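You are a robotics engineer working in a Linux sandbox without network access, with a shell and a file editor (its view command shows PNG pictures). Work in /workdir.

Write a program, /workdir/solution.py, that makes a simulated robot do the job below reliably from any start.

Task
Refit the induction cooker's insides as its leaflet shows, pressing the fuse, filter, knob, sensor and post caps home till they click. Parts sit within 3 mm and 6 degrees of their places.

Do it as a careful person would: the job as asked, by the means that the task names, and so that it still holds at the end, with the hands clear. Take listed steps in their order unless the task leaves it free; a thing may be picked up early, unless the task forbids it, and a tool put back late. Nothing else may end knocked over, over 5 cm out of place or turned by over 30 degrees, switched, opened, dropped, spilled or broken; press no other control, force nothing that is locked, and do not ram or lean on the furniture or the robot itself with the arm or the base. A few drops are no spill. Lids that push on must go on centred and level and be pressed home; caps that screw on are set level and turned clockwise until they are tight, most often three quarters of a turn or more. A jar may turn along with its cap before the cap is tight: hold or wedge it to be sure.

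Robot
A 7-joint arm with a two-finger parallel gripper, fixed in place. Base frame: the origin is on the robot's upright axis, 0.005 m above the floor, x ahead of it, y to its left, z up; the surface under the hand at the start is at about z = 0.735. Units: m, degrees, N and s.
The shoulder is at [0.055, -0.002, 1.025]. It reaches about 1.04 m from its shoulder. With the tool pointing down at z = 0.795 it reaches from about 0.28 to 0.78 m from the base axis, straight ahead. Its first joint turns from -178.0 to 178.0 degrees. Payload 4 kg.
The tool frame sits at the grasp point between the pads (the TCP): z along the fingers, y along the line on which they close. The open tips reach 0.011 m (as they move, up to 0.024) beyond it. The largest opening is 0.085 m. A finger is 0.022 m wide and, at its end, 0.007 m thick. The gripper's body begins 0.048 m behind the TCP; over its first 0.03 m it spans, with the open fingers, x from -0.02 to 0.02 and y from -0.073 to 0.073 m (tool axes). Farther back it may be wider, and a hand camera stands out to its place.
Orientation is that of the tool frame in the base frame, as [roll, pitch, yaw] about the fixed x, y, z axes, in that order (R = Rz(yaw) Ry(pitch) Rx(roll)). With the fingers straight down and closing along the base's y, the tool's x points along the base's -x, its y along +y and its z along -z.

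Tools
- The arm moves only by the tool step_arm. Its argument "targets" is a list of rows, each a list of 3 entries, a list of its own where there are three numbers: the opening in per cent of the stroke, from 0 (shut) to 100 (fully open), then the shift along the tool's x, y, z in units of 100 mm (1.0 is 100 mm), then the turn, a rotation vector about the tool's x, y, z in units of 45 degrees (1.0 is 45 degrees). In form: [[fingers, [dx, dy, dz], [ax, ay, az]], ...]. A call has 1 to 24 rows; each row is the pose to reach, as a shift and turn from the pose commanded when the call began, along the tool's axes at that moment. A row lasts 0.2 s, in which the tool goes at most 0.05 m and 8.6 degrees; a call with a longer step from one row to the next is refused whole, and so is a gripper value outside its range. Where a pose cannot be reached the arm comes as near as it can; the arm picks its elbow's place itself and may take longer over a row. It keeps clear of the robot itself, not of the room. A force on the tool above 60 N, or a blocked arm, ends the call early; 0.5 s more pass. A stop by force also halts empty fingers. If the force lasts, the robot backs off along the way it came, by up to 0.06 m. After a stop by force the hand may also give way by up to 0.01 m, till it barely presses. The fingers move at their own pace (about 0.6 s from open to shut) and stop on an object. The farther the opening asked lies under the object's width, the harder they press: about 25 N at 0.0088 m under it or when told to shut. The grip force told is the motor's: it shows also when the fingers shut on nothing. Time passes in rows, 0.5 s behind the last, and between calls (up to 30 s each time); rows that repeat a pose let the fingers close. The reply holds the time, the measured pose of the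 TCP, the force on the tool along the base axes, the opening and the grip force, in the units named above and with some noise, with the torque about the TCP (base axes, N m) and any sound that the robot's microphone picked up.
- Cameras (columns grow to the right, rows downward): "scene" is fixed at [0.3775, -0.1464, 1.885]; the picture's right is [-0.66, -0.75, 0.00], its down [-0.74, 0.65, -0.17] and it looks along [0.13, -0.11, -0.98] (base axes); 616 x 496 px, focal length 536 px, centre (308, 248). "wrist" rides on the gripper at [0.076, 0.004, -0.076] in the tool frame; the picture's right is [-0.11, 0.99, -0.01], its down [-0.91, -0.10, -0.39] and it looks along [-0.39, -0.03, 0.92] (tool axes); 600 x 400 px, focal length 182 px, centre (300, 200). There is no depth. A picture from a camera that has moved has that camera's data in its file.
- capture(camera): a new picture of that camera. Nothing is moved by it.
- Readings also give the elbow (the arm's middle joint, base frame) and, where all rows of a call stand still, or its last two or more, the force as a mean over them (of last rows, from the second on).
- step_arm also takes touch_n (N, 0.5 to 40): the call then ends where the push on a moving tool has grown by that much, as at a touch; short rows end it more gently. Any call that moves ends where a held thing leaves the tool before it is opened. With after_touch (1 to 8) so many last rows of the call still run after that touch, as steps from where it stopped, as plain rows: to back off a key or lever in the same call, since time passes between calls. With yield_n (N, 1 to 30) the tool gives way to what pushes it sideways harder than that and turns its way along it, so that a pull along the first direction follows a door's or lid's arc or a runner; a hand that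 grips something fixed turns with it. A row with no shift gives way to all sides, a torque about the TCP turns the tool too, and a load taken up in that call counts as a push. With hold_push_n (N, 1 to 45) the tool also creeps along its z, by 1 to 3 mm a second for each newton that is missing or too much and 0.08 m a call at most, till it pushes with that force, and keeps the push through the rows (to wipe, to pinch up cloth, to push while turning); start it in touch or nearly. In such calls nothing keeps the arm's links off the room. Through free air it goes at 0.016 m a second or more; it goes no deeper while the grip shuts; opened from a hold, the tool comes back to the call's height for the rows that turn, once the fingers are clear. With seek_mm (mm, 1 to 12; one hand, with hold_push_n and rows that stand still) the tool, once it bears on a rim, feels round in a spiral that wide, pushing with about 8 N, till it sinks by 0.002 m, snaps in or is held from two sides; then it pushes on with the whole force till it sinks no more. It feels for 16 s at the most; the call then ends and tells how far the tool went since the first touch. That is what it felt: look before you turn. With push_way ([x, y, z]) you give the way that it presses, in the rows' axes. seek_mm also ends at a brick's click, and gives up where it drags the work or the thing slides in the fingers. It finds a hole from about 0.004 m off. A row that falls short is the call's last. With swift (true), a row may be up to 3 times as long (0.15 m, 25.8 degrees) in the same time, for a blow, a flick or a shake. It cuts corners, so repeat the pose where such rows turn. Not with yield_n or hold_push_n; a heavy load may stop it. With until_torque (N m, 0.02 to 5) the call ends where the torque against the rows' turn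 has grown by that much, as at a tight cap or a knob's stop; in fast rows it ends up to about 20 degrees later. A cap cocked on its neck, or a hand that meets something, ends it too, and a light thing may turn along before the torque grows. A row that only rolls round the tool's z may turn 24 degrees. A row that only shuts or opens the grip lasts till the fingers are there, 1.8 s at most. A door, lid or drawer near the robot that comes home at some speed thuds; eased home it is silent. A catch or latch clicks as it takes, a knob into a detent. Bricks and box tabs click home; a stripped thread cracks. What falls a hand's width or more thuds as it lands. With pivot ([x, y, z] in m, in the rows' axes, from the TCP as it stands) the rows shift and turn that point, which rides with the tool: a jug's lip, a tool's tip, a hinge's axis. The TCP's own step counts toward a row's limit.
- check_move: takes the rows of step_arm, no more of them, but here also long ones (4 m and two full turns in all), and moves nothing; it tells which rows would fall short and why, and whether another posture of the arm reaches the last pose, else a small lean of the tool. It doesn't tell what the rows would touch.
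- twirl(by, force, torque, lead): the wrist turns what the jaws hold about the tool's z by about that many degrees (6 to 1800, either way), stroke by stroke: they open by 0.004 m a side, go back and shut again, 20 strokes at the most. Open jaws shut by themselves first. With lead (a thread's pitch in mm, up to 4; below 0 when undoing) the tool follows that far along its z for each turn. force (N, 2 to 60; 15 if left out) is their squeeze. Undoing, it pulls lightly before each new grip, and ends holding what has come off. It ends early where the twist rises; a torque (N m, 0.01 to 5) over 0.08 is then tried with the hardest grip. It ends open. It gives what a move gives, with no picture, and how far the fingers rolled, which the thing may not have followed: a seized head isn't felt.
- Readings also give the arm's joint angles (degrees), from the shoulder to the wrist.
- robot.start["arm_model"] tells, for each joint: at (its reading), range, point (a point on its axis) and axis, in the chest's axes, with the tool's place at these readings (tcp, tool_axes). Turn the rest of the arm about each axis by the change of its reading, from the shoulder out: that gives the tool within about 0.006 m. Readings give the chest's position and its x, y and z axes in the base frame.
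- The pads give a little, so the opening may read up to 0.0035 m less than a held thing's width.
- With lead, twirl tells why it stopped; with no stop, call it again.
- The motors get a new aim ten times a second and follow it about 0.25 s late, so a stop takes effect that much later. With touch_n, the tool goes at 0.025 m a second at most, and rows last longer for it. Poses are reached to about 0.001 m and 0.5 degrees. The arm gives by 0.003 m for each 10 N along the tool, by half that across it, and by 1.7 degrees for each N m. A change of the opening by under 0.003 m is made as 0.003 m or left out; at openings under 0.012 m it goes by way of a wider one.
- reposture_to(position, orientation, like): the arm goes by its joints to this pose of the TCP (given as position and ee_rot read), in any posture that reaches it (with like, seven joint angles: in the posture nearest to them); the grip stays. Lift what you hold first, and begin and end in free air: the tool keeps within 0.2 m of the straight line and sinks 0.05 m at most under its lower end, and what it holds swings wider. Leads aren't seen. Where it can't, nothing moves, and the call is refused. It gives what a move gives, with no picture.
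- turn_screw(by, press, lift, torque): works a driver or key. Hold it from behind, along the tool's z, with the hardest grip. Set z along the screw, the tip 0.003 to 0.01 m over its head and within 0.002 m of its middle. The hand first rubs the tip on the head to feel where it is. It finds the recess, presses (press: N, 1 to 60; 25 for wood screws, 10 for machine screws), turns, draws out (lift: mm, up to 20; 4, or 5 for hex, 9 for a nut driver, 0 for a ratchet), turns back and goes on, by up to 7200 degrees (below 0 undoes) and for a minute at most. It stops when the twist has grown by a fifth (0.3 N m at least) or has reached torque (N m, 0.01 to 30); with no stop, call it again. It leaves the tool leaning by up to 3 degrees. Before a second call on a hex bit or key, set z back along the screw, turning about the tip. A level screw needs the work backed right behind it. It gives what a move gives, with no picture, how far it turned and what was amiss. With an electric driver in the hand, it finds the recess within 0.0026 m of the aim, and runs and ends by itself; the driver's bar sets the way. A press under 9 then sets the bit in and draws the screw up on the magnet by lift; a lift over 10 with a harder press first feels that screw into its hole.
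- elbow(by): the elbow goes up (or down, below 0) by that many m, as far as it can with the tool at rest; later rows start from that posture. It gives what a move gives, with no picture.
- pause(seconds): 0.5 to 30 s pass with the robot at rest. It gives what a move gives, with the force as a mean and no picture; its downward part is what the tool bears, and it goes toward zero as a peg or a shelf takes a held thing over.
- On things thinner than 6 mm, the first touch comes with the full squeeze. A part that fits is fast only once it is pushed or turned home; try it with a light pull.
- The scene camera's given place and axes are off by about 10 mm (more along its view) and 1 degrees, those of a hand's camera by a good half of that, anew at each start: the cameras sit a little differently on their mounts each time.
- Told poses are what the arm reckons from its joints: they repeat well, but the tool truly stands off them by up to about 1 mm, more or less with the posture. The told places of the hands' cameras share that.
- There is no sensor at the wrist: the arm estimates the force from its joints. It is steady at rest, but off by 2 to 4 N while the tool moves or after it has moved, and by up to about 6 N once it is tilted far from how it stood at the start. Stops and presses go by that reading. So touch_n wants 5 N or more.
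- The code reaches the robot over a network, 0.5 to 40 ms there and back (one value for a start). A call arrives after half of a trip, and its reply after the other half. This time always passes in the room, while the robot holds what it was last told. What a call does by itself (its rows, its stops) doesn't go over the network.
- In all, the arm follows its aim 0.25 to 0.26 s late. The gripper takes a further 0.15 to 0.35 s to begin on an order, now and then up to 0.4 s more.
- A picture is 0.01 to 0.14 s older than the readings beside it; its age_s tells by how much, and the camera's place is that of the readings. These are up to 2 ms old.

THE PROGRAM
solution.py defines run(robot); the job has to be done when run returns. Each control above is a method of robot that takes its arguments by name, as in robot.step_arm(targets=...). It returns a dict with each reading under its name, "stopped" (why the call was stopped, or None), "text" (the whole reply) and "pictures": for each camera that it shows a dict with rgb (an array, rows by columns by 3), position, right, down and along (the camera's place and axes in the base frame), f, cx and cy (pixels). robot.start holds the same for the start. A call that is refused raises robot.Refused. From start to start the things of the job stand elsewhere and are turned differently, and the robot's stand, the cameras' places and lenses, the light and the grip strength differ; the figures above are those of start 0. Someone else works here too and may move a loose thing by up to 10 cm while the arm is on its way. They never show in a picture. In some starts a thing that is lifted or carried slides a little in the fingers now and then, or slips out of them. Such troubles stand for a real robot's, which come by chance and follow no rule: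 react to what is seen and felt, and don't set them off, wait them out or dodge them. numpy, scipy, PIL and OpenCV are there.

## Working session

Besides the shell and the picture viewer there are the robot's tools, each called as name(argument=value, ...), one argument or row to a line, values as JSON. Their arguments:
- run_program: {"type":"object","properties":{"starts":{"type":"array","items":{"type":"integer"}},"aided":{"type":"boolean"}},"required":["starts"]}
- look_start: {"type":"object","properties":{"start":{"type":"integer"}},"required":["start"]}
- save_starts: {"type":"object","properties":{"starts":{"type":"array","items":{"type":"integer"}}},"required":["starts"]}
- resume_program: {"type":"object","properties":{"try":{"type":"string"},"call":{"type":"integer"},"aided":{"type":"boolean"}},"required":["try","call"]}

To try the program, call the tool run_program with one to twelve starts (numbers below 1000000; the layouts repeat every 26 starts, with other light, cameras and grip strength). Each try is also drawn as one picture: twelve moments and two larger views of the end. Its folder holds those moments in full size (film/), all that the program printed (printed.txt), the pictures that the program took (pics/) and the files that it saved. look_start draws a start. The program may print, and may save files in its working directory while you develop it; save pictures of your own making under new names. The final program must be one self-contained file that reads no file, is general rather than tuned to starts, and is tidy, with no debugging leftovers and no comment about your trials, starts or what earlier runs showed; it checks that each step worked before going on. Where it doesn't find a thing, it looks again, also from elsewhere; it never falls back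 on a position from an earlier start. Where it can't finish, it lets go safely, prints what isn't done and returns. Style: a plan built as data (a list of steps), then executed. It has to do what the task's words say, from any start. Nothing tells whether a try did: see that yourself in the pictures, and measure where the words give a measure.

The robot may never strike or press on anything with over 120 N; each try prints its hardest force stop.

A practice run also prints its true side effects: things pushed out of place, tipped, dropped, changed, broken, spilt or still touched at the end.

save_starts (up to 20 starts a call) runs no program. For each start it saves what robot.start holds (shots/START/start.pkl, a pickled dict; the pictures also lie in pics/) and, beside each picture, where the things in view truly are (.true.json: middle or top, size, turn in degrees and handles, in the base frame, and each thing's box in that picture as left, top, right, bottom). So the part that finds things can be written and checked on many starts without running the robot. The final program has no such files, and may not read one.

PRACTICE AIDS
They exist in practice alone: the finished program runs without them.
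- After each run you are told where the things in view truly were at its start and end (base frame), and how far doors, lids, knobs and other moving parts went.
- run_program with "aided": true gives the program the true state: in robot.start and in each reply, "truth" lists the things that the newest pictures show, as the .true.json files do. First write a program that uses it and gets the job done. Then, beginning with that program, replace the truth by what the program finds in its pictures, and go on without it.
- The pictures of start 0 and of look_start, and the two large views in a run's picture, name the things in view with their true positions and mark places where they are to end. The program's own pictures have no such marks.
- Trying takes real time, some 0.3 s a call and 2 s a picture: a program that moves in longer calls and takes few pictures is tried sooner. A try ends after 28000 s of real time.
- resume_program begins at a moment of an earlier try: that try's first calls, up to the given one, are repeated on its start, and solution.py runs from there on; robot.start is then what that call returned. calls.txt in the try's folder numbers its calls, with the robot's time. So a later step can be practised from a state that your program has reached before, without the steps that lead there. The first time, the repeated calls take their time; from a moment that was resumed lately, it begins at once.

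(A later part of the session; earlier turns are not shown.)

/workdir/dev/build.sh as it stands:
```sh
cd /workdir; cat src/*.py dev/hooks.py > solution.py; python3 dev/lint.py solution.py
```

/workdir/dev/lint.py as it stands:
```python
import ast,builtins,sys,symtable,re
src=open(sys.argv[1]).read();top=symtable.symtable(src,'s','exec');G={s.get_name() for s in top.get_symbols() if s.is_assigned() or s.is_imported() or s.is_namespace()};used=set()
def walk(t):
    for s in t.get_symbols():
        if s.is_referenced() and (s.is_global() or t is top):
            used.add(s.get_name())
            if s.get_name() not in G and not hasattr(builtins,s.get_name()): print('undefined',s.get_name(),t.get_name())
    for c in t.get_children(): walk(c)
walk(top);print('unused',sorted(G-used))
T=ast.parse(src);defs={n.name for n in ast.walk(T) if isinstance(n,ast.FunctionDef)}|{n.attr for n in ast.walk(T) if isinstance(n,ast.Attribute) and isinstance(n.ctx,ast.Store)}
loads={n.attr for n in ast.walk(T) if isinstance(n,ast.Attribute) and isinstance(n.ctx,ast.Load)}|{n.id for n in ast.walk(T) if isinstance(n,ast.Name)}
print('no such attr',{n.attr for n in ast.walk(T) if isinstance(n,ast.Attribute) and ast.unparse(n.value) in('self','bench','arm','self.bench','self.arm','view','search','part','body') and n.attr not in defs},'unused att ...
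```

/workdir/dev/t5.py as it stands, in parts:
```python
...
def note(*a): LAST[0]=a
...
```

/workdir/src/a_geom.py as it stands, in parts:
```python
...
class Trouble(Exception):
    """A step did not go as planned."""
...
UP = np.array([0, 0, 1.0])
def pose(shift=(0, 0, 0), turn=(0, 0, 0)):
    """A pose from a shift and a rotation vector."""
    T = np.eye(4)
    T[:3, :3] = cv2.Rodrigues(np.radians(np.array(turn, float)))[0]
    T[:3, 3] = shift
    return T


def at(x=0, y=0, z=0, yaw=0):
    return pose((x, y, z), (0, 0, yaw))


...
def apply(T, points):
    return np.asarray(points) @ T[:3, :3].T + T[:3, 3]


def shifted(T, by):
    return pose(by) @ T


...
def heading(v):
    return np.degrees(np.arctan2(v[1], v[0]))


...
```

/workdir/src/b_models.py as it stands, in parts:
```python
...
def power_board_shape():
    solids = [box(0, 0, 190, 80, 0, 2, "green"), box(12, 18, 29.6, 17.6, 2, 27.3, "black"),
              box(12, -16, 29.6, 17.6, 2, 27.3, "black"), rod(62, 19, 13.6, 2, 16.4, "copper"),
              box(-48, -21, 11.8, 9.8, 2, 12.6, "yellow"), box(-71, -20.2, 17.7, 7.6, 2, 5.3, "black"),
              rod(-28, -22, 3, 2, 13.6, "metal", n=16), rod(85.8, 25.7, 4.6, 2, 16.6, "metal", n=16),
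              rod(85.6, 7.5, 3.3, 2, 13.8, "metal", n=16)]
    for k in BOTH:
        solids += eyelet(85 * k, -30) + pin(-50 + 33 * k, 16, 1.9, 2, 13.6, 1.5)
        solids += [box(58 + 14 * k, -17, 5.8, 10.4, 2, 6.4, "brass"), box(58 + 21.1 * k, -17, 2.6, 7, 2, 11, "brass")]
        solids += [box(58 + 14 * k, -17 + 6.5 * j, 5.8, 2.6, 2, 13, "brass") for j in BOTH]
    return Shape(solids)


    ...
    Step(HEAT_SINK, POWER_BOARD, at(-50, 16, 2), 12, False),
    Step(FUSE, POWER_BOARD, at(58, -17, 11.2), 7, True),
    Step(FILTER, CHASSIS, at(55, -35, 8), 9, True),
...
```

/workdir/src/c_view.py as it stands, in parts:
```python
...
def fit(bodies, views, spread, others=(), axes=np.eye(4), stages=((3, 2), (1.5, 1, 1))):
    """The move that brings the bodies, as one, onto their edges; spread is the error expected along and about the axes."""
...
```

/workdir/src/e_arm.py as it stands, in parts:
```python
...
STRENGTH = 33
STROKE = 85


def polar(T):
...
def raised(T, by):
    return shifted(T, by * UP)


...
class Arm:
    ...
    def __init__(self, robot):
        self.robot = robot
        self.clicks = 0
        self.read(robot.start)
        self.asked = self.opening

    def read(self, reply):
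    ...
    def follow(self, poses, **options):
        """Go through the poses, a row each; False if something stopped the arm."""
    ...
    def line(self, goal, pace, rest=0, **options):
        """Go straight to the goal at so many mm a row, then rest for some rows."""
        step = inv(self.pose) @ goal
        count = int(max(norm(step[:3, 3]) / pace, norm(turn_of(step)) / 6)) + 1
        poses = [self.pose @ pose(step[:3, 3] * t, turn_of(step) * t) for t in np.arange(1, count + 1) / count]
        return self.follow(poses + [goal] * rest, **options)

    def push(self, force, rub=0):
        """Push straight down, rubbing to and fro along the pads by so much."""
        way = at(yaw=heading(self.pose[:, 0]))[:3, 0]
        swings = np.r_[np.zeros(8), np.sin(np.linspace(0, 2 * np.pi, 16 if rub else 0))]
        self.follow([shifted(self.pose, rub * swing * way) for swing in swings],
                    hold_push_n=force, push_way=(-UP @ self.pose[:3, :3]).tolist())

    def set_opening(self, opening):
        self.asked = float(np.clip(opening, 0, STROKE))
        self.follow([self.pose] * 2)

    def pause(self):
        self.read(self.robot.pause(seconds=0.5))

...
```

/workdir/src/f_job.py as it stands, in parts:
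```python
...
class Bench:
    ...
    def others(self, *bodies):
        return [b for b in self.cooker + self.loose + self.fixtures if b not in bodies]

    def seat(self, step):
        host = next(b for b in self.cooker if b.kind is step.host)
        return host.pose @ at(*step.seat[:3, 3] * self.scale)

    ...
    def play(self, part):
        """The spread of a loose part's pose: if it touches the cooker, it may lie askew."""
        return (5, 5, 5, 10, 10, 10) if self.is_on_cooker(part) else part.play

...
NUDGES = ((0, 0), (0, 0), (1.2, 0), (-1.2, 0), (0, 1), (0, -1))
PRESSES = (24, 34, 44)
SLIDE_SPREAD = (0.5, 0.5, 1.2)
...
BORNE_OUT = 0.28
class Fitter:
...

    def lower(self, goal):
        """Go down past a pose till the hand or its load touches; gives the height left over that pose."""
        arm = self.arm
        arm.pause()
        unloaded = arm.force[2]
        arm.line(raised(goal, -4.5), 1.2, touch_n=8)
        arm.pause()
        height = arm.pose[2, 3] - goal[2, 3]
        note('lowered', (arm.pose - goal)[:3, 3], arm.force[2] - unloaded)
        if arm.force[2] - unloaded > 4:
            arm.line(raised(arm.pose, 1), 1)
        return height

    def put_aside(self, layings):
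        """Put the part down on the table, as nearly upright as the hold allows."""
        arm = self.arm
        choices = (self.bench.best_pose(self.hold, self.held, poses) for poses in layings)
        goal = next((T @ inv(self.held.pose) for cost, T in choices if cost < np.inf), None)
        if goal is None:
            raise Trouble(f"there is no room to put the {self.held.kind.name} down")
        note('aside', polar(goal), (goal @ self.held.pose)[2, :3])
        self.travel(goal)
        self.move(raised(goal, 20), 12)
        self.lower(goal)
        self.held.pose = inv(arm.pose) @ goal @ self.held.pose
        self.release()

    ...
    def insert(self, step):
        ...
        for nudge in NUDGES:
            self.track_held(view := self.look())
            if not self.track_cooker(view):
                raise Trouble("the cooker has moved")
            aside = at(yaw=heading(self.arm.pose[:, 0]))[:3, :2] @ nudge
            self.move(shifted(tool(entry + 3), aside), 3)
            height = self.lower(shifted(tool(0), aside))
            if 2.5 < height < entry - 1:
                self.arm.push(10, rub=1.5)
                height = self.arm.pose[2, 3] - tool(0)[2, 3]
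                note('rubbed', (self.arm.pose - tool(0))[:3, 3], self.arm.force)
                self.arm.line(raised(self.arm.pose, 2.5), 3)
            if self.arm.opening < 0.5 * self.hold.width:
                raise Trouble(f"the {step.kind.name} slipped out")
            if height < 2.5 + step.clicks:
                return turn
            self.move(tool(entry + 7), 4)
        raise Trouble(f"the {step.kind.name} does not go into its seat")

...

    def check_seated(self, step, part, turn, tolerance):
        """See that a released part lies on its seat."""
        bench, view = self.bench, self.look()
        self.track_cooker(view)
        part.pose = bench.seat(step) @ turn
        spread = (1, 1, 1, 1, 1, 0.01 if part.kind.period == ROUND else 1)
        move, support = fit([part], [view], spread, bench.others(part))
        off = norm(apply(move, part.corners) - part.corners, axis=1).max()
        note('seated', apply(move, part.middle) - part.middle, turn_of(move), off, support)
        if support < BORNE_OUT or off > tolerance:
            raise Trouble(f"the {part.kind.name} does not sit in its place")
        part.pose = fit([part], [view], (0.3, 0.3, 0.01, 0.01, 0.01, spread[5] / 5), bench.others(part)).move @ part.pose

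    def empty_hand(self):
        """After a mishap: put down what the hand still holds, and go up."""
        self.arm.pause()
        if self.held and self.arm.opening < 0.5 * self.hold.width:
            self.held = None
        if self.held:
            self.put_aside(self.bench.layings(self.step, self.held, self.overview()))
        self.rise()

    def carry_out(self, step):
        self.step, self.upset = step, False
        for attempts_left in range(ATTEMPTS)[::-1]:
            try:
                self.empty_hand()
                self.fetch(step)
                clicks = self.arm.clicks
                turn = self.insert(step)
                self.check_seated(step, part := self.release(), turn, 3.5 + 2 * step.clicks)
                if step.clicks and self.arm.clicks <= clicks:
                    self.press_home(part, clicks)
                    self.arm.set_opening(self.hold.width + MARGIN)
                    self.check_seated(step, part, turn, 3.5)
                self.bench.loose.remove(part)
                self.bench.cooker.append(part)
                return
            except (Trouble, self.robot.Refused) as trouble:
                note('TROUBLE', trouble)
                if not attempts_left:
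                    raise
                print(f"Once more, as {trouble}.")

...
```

```bash
cd /workdir && export OMP_NUM_THREADS=1 && python3 - <<'E'
s=open('src/b_models.py').read()
s=s.replace("* k, -17","* k, -16").replace("at(58, -17, 11.2)","at(58, -16, 11.2)")
open('src/b_models.py','w').write(s)
s=open('src/e_arm.py').read()
a=s.index('    def push(');b=s.index('    def set_opening(')
s=s[:a]+'''    def lower(self, goal):
        """Go down past a pose till the hand or its load touches; gives the height left over that pose."""
        self.pause()
        self.unloaded = self.force
        self.line(raised(goal, -4.5), 1.2, touch_n=8)
        self.pause()
        height = self.pose[2, 3] - goal[2, 3]
        note('lowered', (self.pose - goal)[:3, 3], self.force[2] - self.unloaded[2])
        self.ease()
        return height

    def ease(self):
        """Take most of the push off what the hand bears on."""
        load = self.force - self.unloaded
        if load[2] > 4:
            self.line(shifted(self.pose, 0.8 * GIVE * load), 3)

    def push(self, force, rub=0):
        """Push straight down, giving way to what pushes sideways and rubbing to and fro along the pads by so much."""
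        aside = GIVE * (self.force - self.unloaded) * (1.3, 1.3, 0)
        way = at(yaw=heading(self.pose[:, 0]))[:3, 0]
        swings = np.r_[np.zeros(7), np.sin(np.linspace(0, 2 * np.pi, 16 if rub else 0))]
        self.follow([shifted(self.pose, aside + rub * swing * way) for swing in swings],
                    hold_push_n=force, push_way=(-UP @ self.pose[:3, :3]).tolist())

'''+s[b:]
s=s.replace("STROKE = 85\n","STROKE = 85\nGIVE = np.array([0.15, 0.15, 0.3])\n").replace("        self.asked = self.opening\n","        self.asked, self.unloaded = self.opening, self.force\n")
open('src/e_arm.py','w').write(s)
s=open('src/f_job.py').read()
a=s.index('    def lower(');b=s.index('    def put_aside(')
s=s[:a]+s[b:]
s=s.replace("self.lower(","self.arm.lower(").replace("self.arm.line(raised(self.arm.pose, 2.5), 3)","self.arm.ease()").replace("self.arm.push(10, rub=1.5)","self.arm.push(14, rub=1.5)").replace("height < 2.5 + step.clicks","height < 2.5 + 1.5 * step.clicks")
s=s.replace("PRESSES = (24, 34, 44)","PRESSES = (16, 26, 33, 39, 45, 45)")
a=s.index('        spread = (1, 1, 1, 1, 1, 0.01');b=s.index('    def empty_hand(')
s=s[:a]+'''        close, free = (fit([part], [view], np.multiply(spread, (1, 1, 1, 1, 1, part.play[5] / 10)), bench.others(part))
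                       for spread in ((0.2, 0.2, lift, 0.01, 0.01, 0.2), (3, 3, 3, 3, 3, 3)))
        off = norm(apply(free.move, part.corners) - part.corners, axis=1).max()
        note('seated', apply(close.move, part.middle) - part.middle, off, free.support, close.support)
        if close.support < BORNE_OUT or (off > 3 + lift and close.support < 0.75 * free.support):
            part.pose = free.move @ part.pose
            raise Trouble(f"the {part.kind.name} does not sit in its place")
        part.pose[:2] = (close.move @ part.pose)[:2]

'''+s[b:]
s=s.replace("part, turn, tolerance):","part, turn, lift):").replace("lies on its seat.","lies on its seat, or above it by no more than about lift.").replace("turn, 3.5 + 2 * step.clicks)","turn, 2 if step.clicks else 0.2)").replace("part, turn, 3.5)","part, turn, 0.2)")
open('src/f_job.py','w').write(s)
E
sh dev/build.sh
```

```text
unused ['NAMES']
no such attr set() unused attr {'__getattr__'}
```

run_program(
  starts=[2,5,8,10,13,24],
  aided=true,
)

```text
start 2: the program ran to its end; ended at 882 s after 657 calls; force stops 0; side effects: none; picture: runs/016_start2/film.png
truly, at the start (base frame, m): cooker chassis middle [0.409, -0.522, 0.779], turned -149.0 degrees; power board middle [0.681, -0.389, 0.763], turned -146.0 degrees; heat sink middle [0.541, -0.353, 0.762], turned -136.0 degrees; cooling fan middle [0.661, -0.154, 0.759], turned 110.0 degrees; display board middle [0.547, -0.211, 0.759], turned -153.0 degrees; induction coil middle [0.284, -0.743, 0.759], turned 127.0 degrees; blue sleeve middle [0.097, -0.59, 0.763], turned -160.0 degrees; blue sleeve middle [0.618, -0.302, 0.763], turned 84.0 degrees; blue sleeve middle [0.118, -0.643, 0.763], turned 155.0 degrees;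 ceramic fuse middle [0.772, -0.458, 0.762], turned -102.0 degrees; mains filter middle [0.177, -0.5, 0.761], turned -76.0 degrees; red dial knob middle [0.189, -0.622, 0.757], turned 174.0 degrees; heat sensor middle [0.368, -0.318, 0.759], turned 7.0 degrees; green post cap middle [0.207, -0.564, 0.757], turned -4.0 degrees; green post cap middle [0.02, -0.637, 0.757], turned 137.0 degrees; green post cap middle [0.678, -0.249, 0.757], turned -94.0 degrees
truly, at the end (base frame, m): cooker chassis middle [0.409, -0.522, 0.779], turned -149.0 degrees; power board middle [0.452, -0.595, 0.777], turned -150.0 degrees; heat sink middle [0.502, -0.584, 0.778], turned -150.0 degrees; cooling fan middle [0.437, -0.465, 0.766], turned 31.0 degrees; display board middle [0.352, -0.425, 0.773], turned -149.0 degrees; induction coil middle [0.407, -0.519, 0.803], turned -149.0 degrees; blue sleeve middle [0.352, -0.593, 0.781], turned -130.0 degrees; blue sleeve middle [0.37, -0.455, 0.781], turned 173.0 degrees; ceramic fuse middle [0.396, -0.61, 0.775], turned -150.0 degrees; mains filter middle [0.346, -0.52, 0.769], turned -149.0 degrees; red dial knob middle [0.314, -0.447, 0.78], turned 101.0 degrees; heat sensor middle [0.413, -0.53, 0.813], turned -1.0 degrees; green post cap middle [0.498, -0.506, 0.807], turned 87.0 degrees; green post cap middle [0.352, -0.593, 0.807], turned 92.0 degrees; green post cap middle [0.369, -0.455, 0.807], turned -120.0 degrees
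Once more, as the power board does not lie as it was seen.
Once more, as the coil has slid in the fingers.
All parts are fitted.

start 5: the program ran to its end; ended at 861 s after 614 calls; force stops 0; side effects: none; picture: runs/016_start5/film.png
truly, at the start (base frame, m): cooker chassis middle [0.614, -0.203, 0.77], turned 172.0 degrees; power board middle [0.721, 0.132, 0.753], turned 86.0 degrees; heat sink middle [0.574, 0.025, 0.752], turned 167.0 degrees; cooling fan middle [0.51, 0.273, 0.748], turned -126.0 degrees; display board middle [0.477, 0.097, 0.749], turned -104.0 degrees; induction coil middle [0.662, -0.614, 0.748], turned 49.0 degrees; blue sleeve middle [0.537, 0.085, 0.754], turned -44.0 degrees; blue sleeve middle [0.491, -0.482, 0.754], turned -54.0 degrees; blue sleeve middle [0.453, -0.292, 0.754], turned -112.0 degrees; ceramic fuse middle [0.576, 0.15, 0.752], turned 85.0 degrees; mains filter middle [0.789, -0.18, 0.752], turned -8.0 degrees; red dial knob middle [0.821, -0.023, 0.747], turned -78.0 degrees; heat sensor middle [0.426, -0.553, 0.748], turned 76.0 degrees; green post cap middle [0.446, -0.075, 0.747], turned 170.0 degrees; green post cap middle [0.432, -0.136, 0.747], turned 126.0 degrees; green post cap middle [0.525, -0.423, 0.747], turned 164.0 degrees
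truly, at the end (base frame, m): cooker chassis middle [0.614, -0.203, 0.77], turned 172.0 degrees; power board middle [0.603, -0.292, 0.768], turned 172.0 degrees; heat sink middle [0.651, -0.315, 0.769], turned 172.0 degrees; cooling fan middle [0.674, -0.176, 0.757], turned 172.0 degrees; display board middle [0.63, -0.085, 0.763], turned 172.0 degrees; induction coil middle [0.615, -0.2, 0.795], turned 172.0 degrees; blue sleeve middle [0.522, -0.225, 0.772], turned -36.0 degrees; blue sleeve middle [0.625, -0.121, 0.772], turned -109.0 degrees; ceramic fuse middle [0.546, -0.268, 0.765], turned 172.0 degrees; mains filter middle [0.564, -0.16, 0.76], turned -8.0 degrees; red dial knob middle [0.585, -0.078, 0.771], turned -36.0 degrees; heat sensor middle [0.613, -0.213, 0.806], turned 113.0 degrees; green post cap middle [0.521, -0.224, 0.799], turned 177.0 degrees; green post cap middle [0.699, -0.249, 0.799], turned 124.0 degrees; green post cap middle [0.626, -0.121, 0.799], turned 126.0 degrees
All parts are fitted.

start 8: the program ran to its end; ended at 2377 s after 1465 calls; force stops 0; side effects: none; picture: runs/016_start8/film.png
truly, at the start (base frame, m): cooker chassis middle [0.435, -0.447, 0.767], turned -141.0 degrees; power board middle [0.78, -0.318, 0.749], turned 69.0 degrees; heat sink middle [0.661, -0.272, 0.748], turned 45.0 degrees; cooling fan middle [0.686, -0.108, 0.744], turned 127.0 degrees; display board middle [0.544, -0.164, 0.744], turned -137.0 degrees; induction coil middle [0.277, -0.652, 0.744], turned -150.0 degrees; blue sleeve middle [0.659, -0.478, 0.749], turned -76.0 degrees; blue sleeve middle [0.261, -0.487, 0.749], turned 91.0 degrees; blue sleeve middle [0.584, -0.261, 0.749], turned -80.0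 degrees; ceramic fuse middle [0.626, -0.19, 0.748], turned 92.0 degrees; mains filter middle [0.768, -0.165, 0.747], turned -159.0 degrees; red dial knob middle [0.095, -0.646, 0.742], turned 35.0 degrees; heat sensor middle [0.14, -0.582, 0.744], turned -41.0 degrees; green post cap middle [0.2, -0.538, 0.742], turned -92.0 degrees; green post cap middle [0.22, -0.462, 0.742], turned 75.0 degrees; green post cap middle [0.143, -0.522, 0.742], turned 78.0 degrees
truly, at the end (base frame, m): cooker chassis middle [0.435, -0.447, 0.767], turned -141.0 degrees; power board middle [0.74, -0.352, 0.749], turned 60.0 degrees; heat sink middle [0.661, -0.272, 0.748], turned 45.0 degrees; cooling fan middle [0.686, -0.108, 0.744], turned 127.0 degrees; display board middle [0.544, -0.164, 0.744], turned -137.0 degrees; induction coil middle [0.277, -0.652, 0.744], turned -150.0 degrees; blue sleeve middle [0.659, -0.478, 0.749], turned -76.0 degrees; blue sleeve middle [0.261, -0.487, 0.749], turned 91.0 degrees; blue sleeve middle [0.584, -0.261, 0.749], turned -80.0 degrees; ceramic fuse middle [0.626, -0.19, 0.748], turned 92.0 degrees; mains filter middle [0.768, -0.165, 0.747], turned -159.0 degrees; red dial knob middle [0.095, -0.646, 0.742], turned 35.0 degrees; heat sensor middle [0.14, -0.582, 0.744], turned -41.0 degrees; green post cap middle [0.2, -0.538, 0.742], turned -92.0 degrees; green post cap middle [0.22, -0.462, 0.742], turned 75.0 degrees; green post cap middle [0.143, -0.522, 0.742], turned 78.0 degrees
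Once more, as the hand cannot get at the power board.
Once more, as the hand cannot get at the power board.
Once more, as the hand cannot get at the power board.
Once more, as the hand cannot get at the power board.
Once more, as the hand cannot get at the power board.
Once more, as the hand cannot get at the power board.
Once more, as the hand cannot get at the power board.
Once more, as the hand cannot get at the power board.
Once more, as the hand cannot get at the power board.
Once more, as the hand cannot get at the power board.
Once more, as the hand cannot get at the power board.
Stopped, as the hand cannot get at the power board. Not done: power board, heat sink, fuse, filter, fan, display board, knob, sleeve, sleeve, sleeve, coil, heat sensor, post cap, post cap, post cap.

start 10: the program ran to its end; ended at 1046 s after 732 calls; force stops 0; side effects: none; picture: runs/016_start10/film.png
truly, at the start (base frame, m): cooker chassis middle [0.552, -0.47, 0.764], turned -157.0 degrees; power board middle [0.884, -0.257, 0.748], turned 140.0 degrees; heat sink middle [0.762, -0.077, 0.747], turned 161.0 degrees; cooling fan middle [0.664, -0.294, 0.743], turned -92.0 degrees; display board middle [0.6, -0.123, 0.744], turned -128.0 degrees; induction coil middle [0.369, -0.725, 0.743], turned 36.0 degrees; blue sleeve middle [0.344, -0.531, 0.748], turned -83.0 degrees; blue sleeve middle [0.23, -0.577, 0.748], turned 25.0 degrees; blue sleeve middle [0.247, -0.526, 0.748], turned -39.0 degrees; ceramic fuse middle [0.656, -0.171, 0.747], turned 7.0 degrees; mains filter middle [0.385, -0.319, 0.746], turned -140.0 degrees; red dial knob middle [0.612, -0.247, 0.742], turned 128.0 degrees; heat sensor middle [0.167, -0.702, 0.743], turned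 -146.0 degrees; green post cap middle [0.73, -0.168, 0.742], turned -69.0 degrees; green post cap middle [0.222, -0.506, 0.742], turned -115.0 degrees; green post cap middle [0.2, -0.72, 0.742], turned -105.0 degrees
truly, at the end (base frame, m): cooker chassis middle [0.552, -0.47, 0.764], turned -157.0 degrees; power board middle [0.586, -0.551, 0.762], turned -157.0 degrees; heat sink middle [0.638, -0.546, 0.763], turned 23.0 degrees; cooling fan middle [0.589, -0.416, 0.751], turned -157.0 degrees; display board middle [0.506, -0.362, 0.758], turned -157.0 degrees; induction coil middle [0.55, -0.467, 0.789], turned -157.0 degrees; blue sleeve middle [0.519, -0.395, 0.766], turned 70.0 degrees; blue sleeve middle [0.484, -0.535, 0.766], turned -27.0 degrees; ceramic fuse middle [0.526, -0.559, 0.76], turned -157.0 degrees; mains filter middle [0.488, -0.459, 0.754], turned -157.0 degrees; red dial knob middle [0.464, -0.38, 0.765], turned 178.0 degrees; heat sensor middle [0.555, -0.479, 0.799], turned -123.0 degrees; green post cap middle [0.484, -0.535, 0.793], turned -30.0 degrees; green post cap middle [0.646, -0.465, 0.793], turned -64.0 degrees; green post cap middle [0.52, -0.395, 0.793], turned -69.0 degrees
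Once more, as the coil has slid in the fingers.
Once more, as the coil has slid in the fingers.
All parts are fitted.

start 13: the program ran to its end; ended at 2202 s after 931 calls; force stops 0; side effects: none; picture: runs/016_start13/film.png
truly, at the start (base frame, m): cooker chassis middle [0.475, -0.442, 0.775], turned -133.0 degrees; power board middle [0.657, -0.297, 0.76], turned -121.0 degrees; heat sink middle [0.562, -0.239, 0.758], turned -126.0 degrees; cooling fan middle [0.512, -0.146, 0.755], turned -101.0 degrees; display board middle [0.401, -0.174, 0.756], turned -122.0 degrees; induction coil middle [0.235, -0.797, 0.755], turned -52.0 degrees; blue sleeve middle [0.359, -0.292, 0.76], turned -163.0 degrees; blue sleeve middle [0.18, -0.547, 0.76], turned -18.0 degrees; blue sleeve middle [0.334, -0.588, 0.76], turned -169.0 degrees; ceramic fuse middle [0.121, -0.547, 0.759], turned 148.0 degrees; mains filter middle [0.26, -0.364, 0.758], turned -180.0 degrees; red dial knob middle [0.546, 0.009, 0.754], turned -163.0 degrees; heat sensor middle [0.18, -0.447, 0.755], turned 17.0 degrees; green post cap middle [0.093, -0.62, 0.754], turned 3.0 degrees; green post cap middle [0.628, -0.175, 0.754], turned -32.0 degrees; green post cap middle [0.215, -0.619, 0.754], turned 109.0 degrees
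truly, at the end (base frame, m): cooker chassis middle [0.475, -0.442, 0.775], turned -133.0 degrees; power board middle [0.536, -0.499, 0.773], turned -133.0 degrees; heat sink middle [0.58, -0.475, 0.774], turned -133.0 degrees; cooling fan middle [0.487, -0.381, 0.763], turned -133.0 degrees; display board middle [0.394, -0.366, 0.769], turned -133.0 degrees; induction coil middle [0.235, -0.797, 0.755], turned -52.0 degrees; blue sleeve middle [0.359, -0.292, 0.76], turned -163.0 degrees; blue sleeve middle [0.44, -0.524, 0.777], turned -1.0 degrees; blue sleeve middle [0.555, -0.402, 0.777], turned -152.0 degrees; ceramic fuse middle [0.487, -0.529, 0.771], turned 47.0 degrees; mains filter middle [0.415, -0.457, 0.766], turned 47.0 degrees; red dial knob middle [0.364, -0.397, 0.776], turned 74.0 degrees; heat sensor middle [0.18, -0.447, 0.755], turned 17.0 degrees; green post cap middle [0.093, -0.62, 0.754], turned 3.0 degrees; green post cap middle [0.628, -0.175, 0.754], turned -32.0 degrees; green post cap middle [0.215, -0.619, 0.754], turned 109.0 degrees
Once more, as the hand cannot get at the sleeve.
Once more, as the hand cannot get at the sleeve.
Once more, as the hand cannot get at the sleeve.
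Once more, as the hand cannot get at the sleeve.
Once more, as the hand cannot get at the sleeve.
Once more, as the hand cannot get at the sleeve.
Once more, as the hand cannot get at the sleeve.
Once more, as the hand cannot get at the sleeve.
Once more, as the sleeve is not where it was seen.
Once more, as the sleeve is not where it was seen.
Once more, as the sleeve is not where it was seen.
Once more, as the sleeve is not where it was seen.
Once more, as the sleeve is not where it was seen.
Once more, as the sleeve is not where it was seen.
Once more, as the sleeve is not where it was seen.
Once more, as the sleeve is not where it was seen.
Once more, as the sleeve is not where it was seen.
Once more, as the sleeve is not where it was seen.
Once more, as the sleeve is not where it was seen.
Once more, as the hand cannot get at the sleeve.
Once more, as the sleeve is not where it was seen.
Stopped, as the sleeve is not where it was seen. Not done: sleeve, coil, heat sensor, post cap, post cap, post cap.

start 24: the program ran to its end; ended at 947 s after 663 calls; force stops 0; side effects: none; picture: runs/016_start24/film.png
truly, at the start (base frame, m): cooker chassis middle [0.428, -0.52, 0.777], turned -151.0 degrees; power board middle [0.712, -0.378, 0.761], turned 5.0 degrees; heat sink middle [0.581, -0.317, 0.76], turned -150.0 degrees; cooling fan middle [0.612, -0.237, 0.756], turned 167.0 degrees; display board middle [0.501, -0.222, 0.757], turned -144.0 degrees; induction coil middle [0.209, -0.739, 0.756], turned -178.0 degrees; blue sleeve middle [0.227, -0.434, 0.761], turned -92.0 degrees; blue sleeve middle [0.249, -0.552, 0.761], turned 133.0 degrees; blue sleeve middle [0.062, -0.658, 0.761], turned -71.0 degrees; ceramic fuse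 middle [0.696, -0.208, 0.76], turned -117.0 degrees; mains filter middle [0.37, -0.32, 0.759], turned -92.0 degrees; red dial knob middle [0.62, -0.108, 0.754], turned 45.0 degrees; heat sensor middle [0.022, -0.66, 0.756], turned -157.0 degrees; green post cap middle [0.162, -0.586, 0.754], turned 50.0 degrees; green post cap middle [0.546, -0.262, 0.754], turned 168.0 degrees; green post cap middle [0.057, -0.603, 0.754], turned -100.0 degrees
truly, at the end (base frame, m): cooker chassis middle [0.428, -0.52, 0.777], turned -151.0 degrees; power board middle [0.472, -0.597, 0.775], turned -150.0 degrees; heat sink middle [0.524, -0.587, 0.776], turned -150.0 degrees; cooling fan middle [0.46, -0.461, 0.764], turned 119.0 degrees; display board middle [0.37, -0.416, 0.771], turned -151.0 degrees; induction coil middle [0.427, -0.517, 0.803], turned -151.0 degrees; blue sleeve middle [0.367, -0.592, 0.779], turned 147.0 degrees; blue sleeve middle [0.389, -0.448, 0.779], turned 20.0 degrees; ceramic fuse middle [0.413, -0.612, 0.773], turned 30.0 degrees; mains filter middle [0.363, -0.516, 0.767], turned 29.0 degrees; red dial knob middle [0.33, -0.439, 0.778], turned 87.0 degrees; heat sensor middle [0.434, -0.528, 0.813], turned -119.0 degrees; green post cap middle [0.367, -0.592, 0.807], turned 16.0 degrees; green post cap middle [0.523, -0.505, 0.807], turned -148.0 degrees; green post cap middle [0.388, -0.448, 0.807], turned -53.0 degrees
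Once more, as the power board has slid in the fingers.
All parts are fitted.
```

```bash
cd /workdir && export OMP_NUM_THREADS=1 && sed -n '/===== sleeve/,$p' runs/016_start13/log.txt | grep "inspect\|survey\|TROUBLE\|====\|hold" | cut -c1-110 | tr -s ' ' | awk 'NR<9 || (NR>62 && NR<76)'; for r in 2 10 24; do echo $r; grep -B2 TROUBLE runs/016_start$r/log.txt | cut -c1-130 | tr -s ' '; done; grep -h inspect runs/016_start{2,5,10,24}/log.txt runs/013_start{11,12,23}/log.txt | sed 's/.*inspect \[\([^]]*\)\].*/\1/' | sort -k2 -n | head -8 | tr '\n' ';'
```

```text
[285 42] ===== sleeve
[290 42] inspect [0.78 0.58] [ 0.65 -1.02 0. ] [-0. -0. 1.]
[290 43] hold 15.011 (np.float64(15.182312337248991), 0) [-64.95 647.75 782.29 4.95 -0. -0. ]
[320 44] ===== sleeve
[325 44] inspect [0.33 0.57] [-0.12 0.92 0. ] [-0. -0. 1.]
[325 48] hold inf None None
[327 49] hold 20.035 (np.float64(15.182312337248991), 0) [-53.96 646.91 799.33 -4.23 0.1 -0.08]
[327 53] hold inf None None
[373 180] TROUBLE the sleeve is not where it was seen
[377 180] inspect [-0.02 0.04] [26.02 5.4 0. ] [-0. -0. 1.]
[377 180] inspect [0.33 0.33] [ 65.19 -40.86 14.78] [0.02 0.03 1. ]
[377 180] TROUBLE the sleeve is not where it was seen
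[380 182] survey sleeve [0.78 0.72] [ 180.23 -545.51 759.93] [-0. -0. 1.]
[383 182] inspect [0.8 0.64] [ 0.4 -0.32 0. ] [-0. -0. 1.]
[383 182] hold 15.081 (np.float64(15.182312337248991), 0) [-77.54 559. 782.29 2.54 -0. -0. ]
[414 183] ===== sleeve
[457 204] survey sleeve [0.41 0.48] [ 422.41 -312.95 774.8 ] [-0.03 -0.11 0.99]
[461 204] inspect [0.06 0.16] [1. 0.08 3.27] [-0.05 -0.09 0.99]
[461 204] inspect [0.21 0.28] [ 4.47 -10.85 3.76] [-0.18 0.14 0.97]
[461 204] TROUBLE the sleeve is not where it was seen
[503 227] survey sleeve [0.38 0.52] [ 478.41 -517.84 769.34] [-1. 0.01 0.06]
2
[33 27] track [ 681.14 -388.8 762.89] 0.513
[36 27] track [ 681.11 -388.81 762.94] 0.075
[36 27] TROUBLE the power board does not lie as it was seen
--
[441 43] width 30.400 30.833
[449 43] held -0.520 0.175 0.218 0.554 30.400 (array([-0.26, -0.94, -0.69]), 1)
[449 43] TROUBLE the coil has slid in the fingers
10
[421 45] width 32.000 31.990
[429 45] held -0.657 4.901 0.238 0.475 31.500 (array([ 0.05, -0.55, 0.29]), 1)
[429 45] TROUBLE the coil has slid in the fingers
--
[483 49] lowered [ 0.61 -0.53 13.77] 3.000
[486 49] held 0.480 0.464 0.233 0.476 31.500 (array([-1.12, 0.78, 0.06]), 1)
[486 49] TROUBLE the coil has slid in the fingers
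24
[70 40] width 30.400 30.358
[77 40] held -0.014 2.409 0.399 0.563 30.400 (array([-0.39, 0.23, -0.56]), 0)
[77 40] TROUBLE the power board has slid in the fingers
0.18 0.04;0.73 0.44;0.9  0.44;0.69 0.46;0.73 0.47;0.73 0.48;0.8  0.49;0.8  0.49;
```

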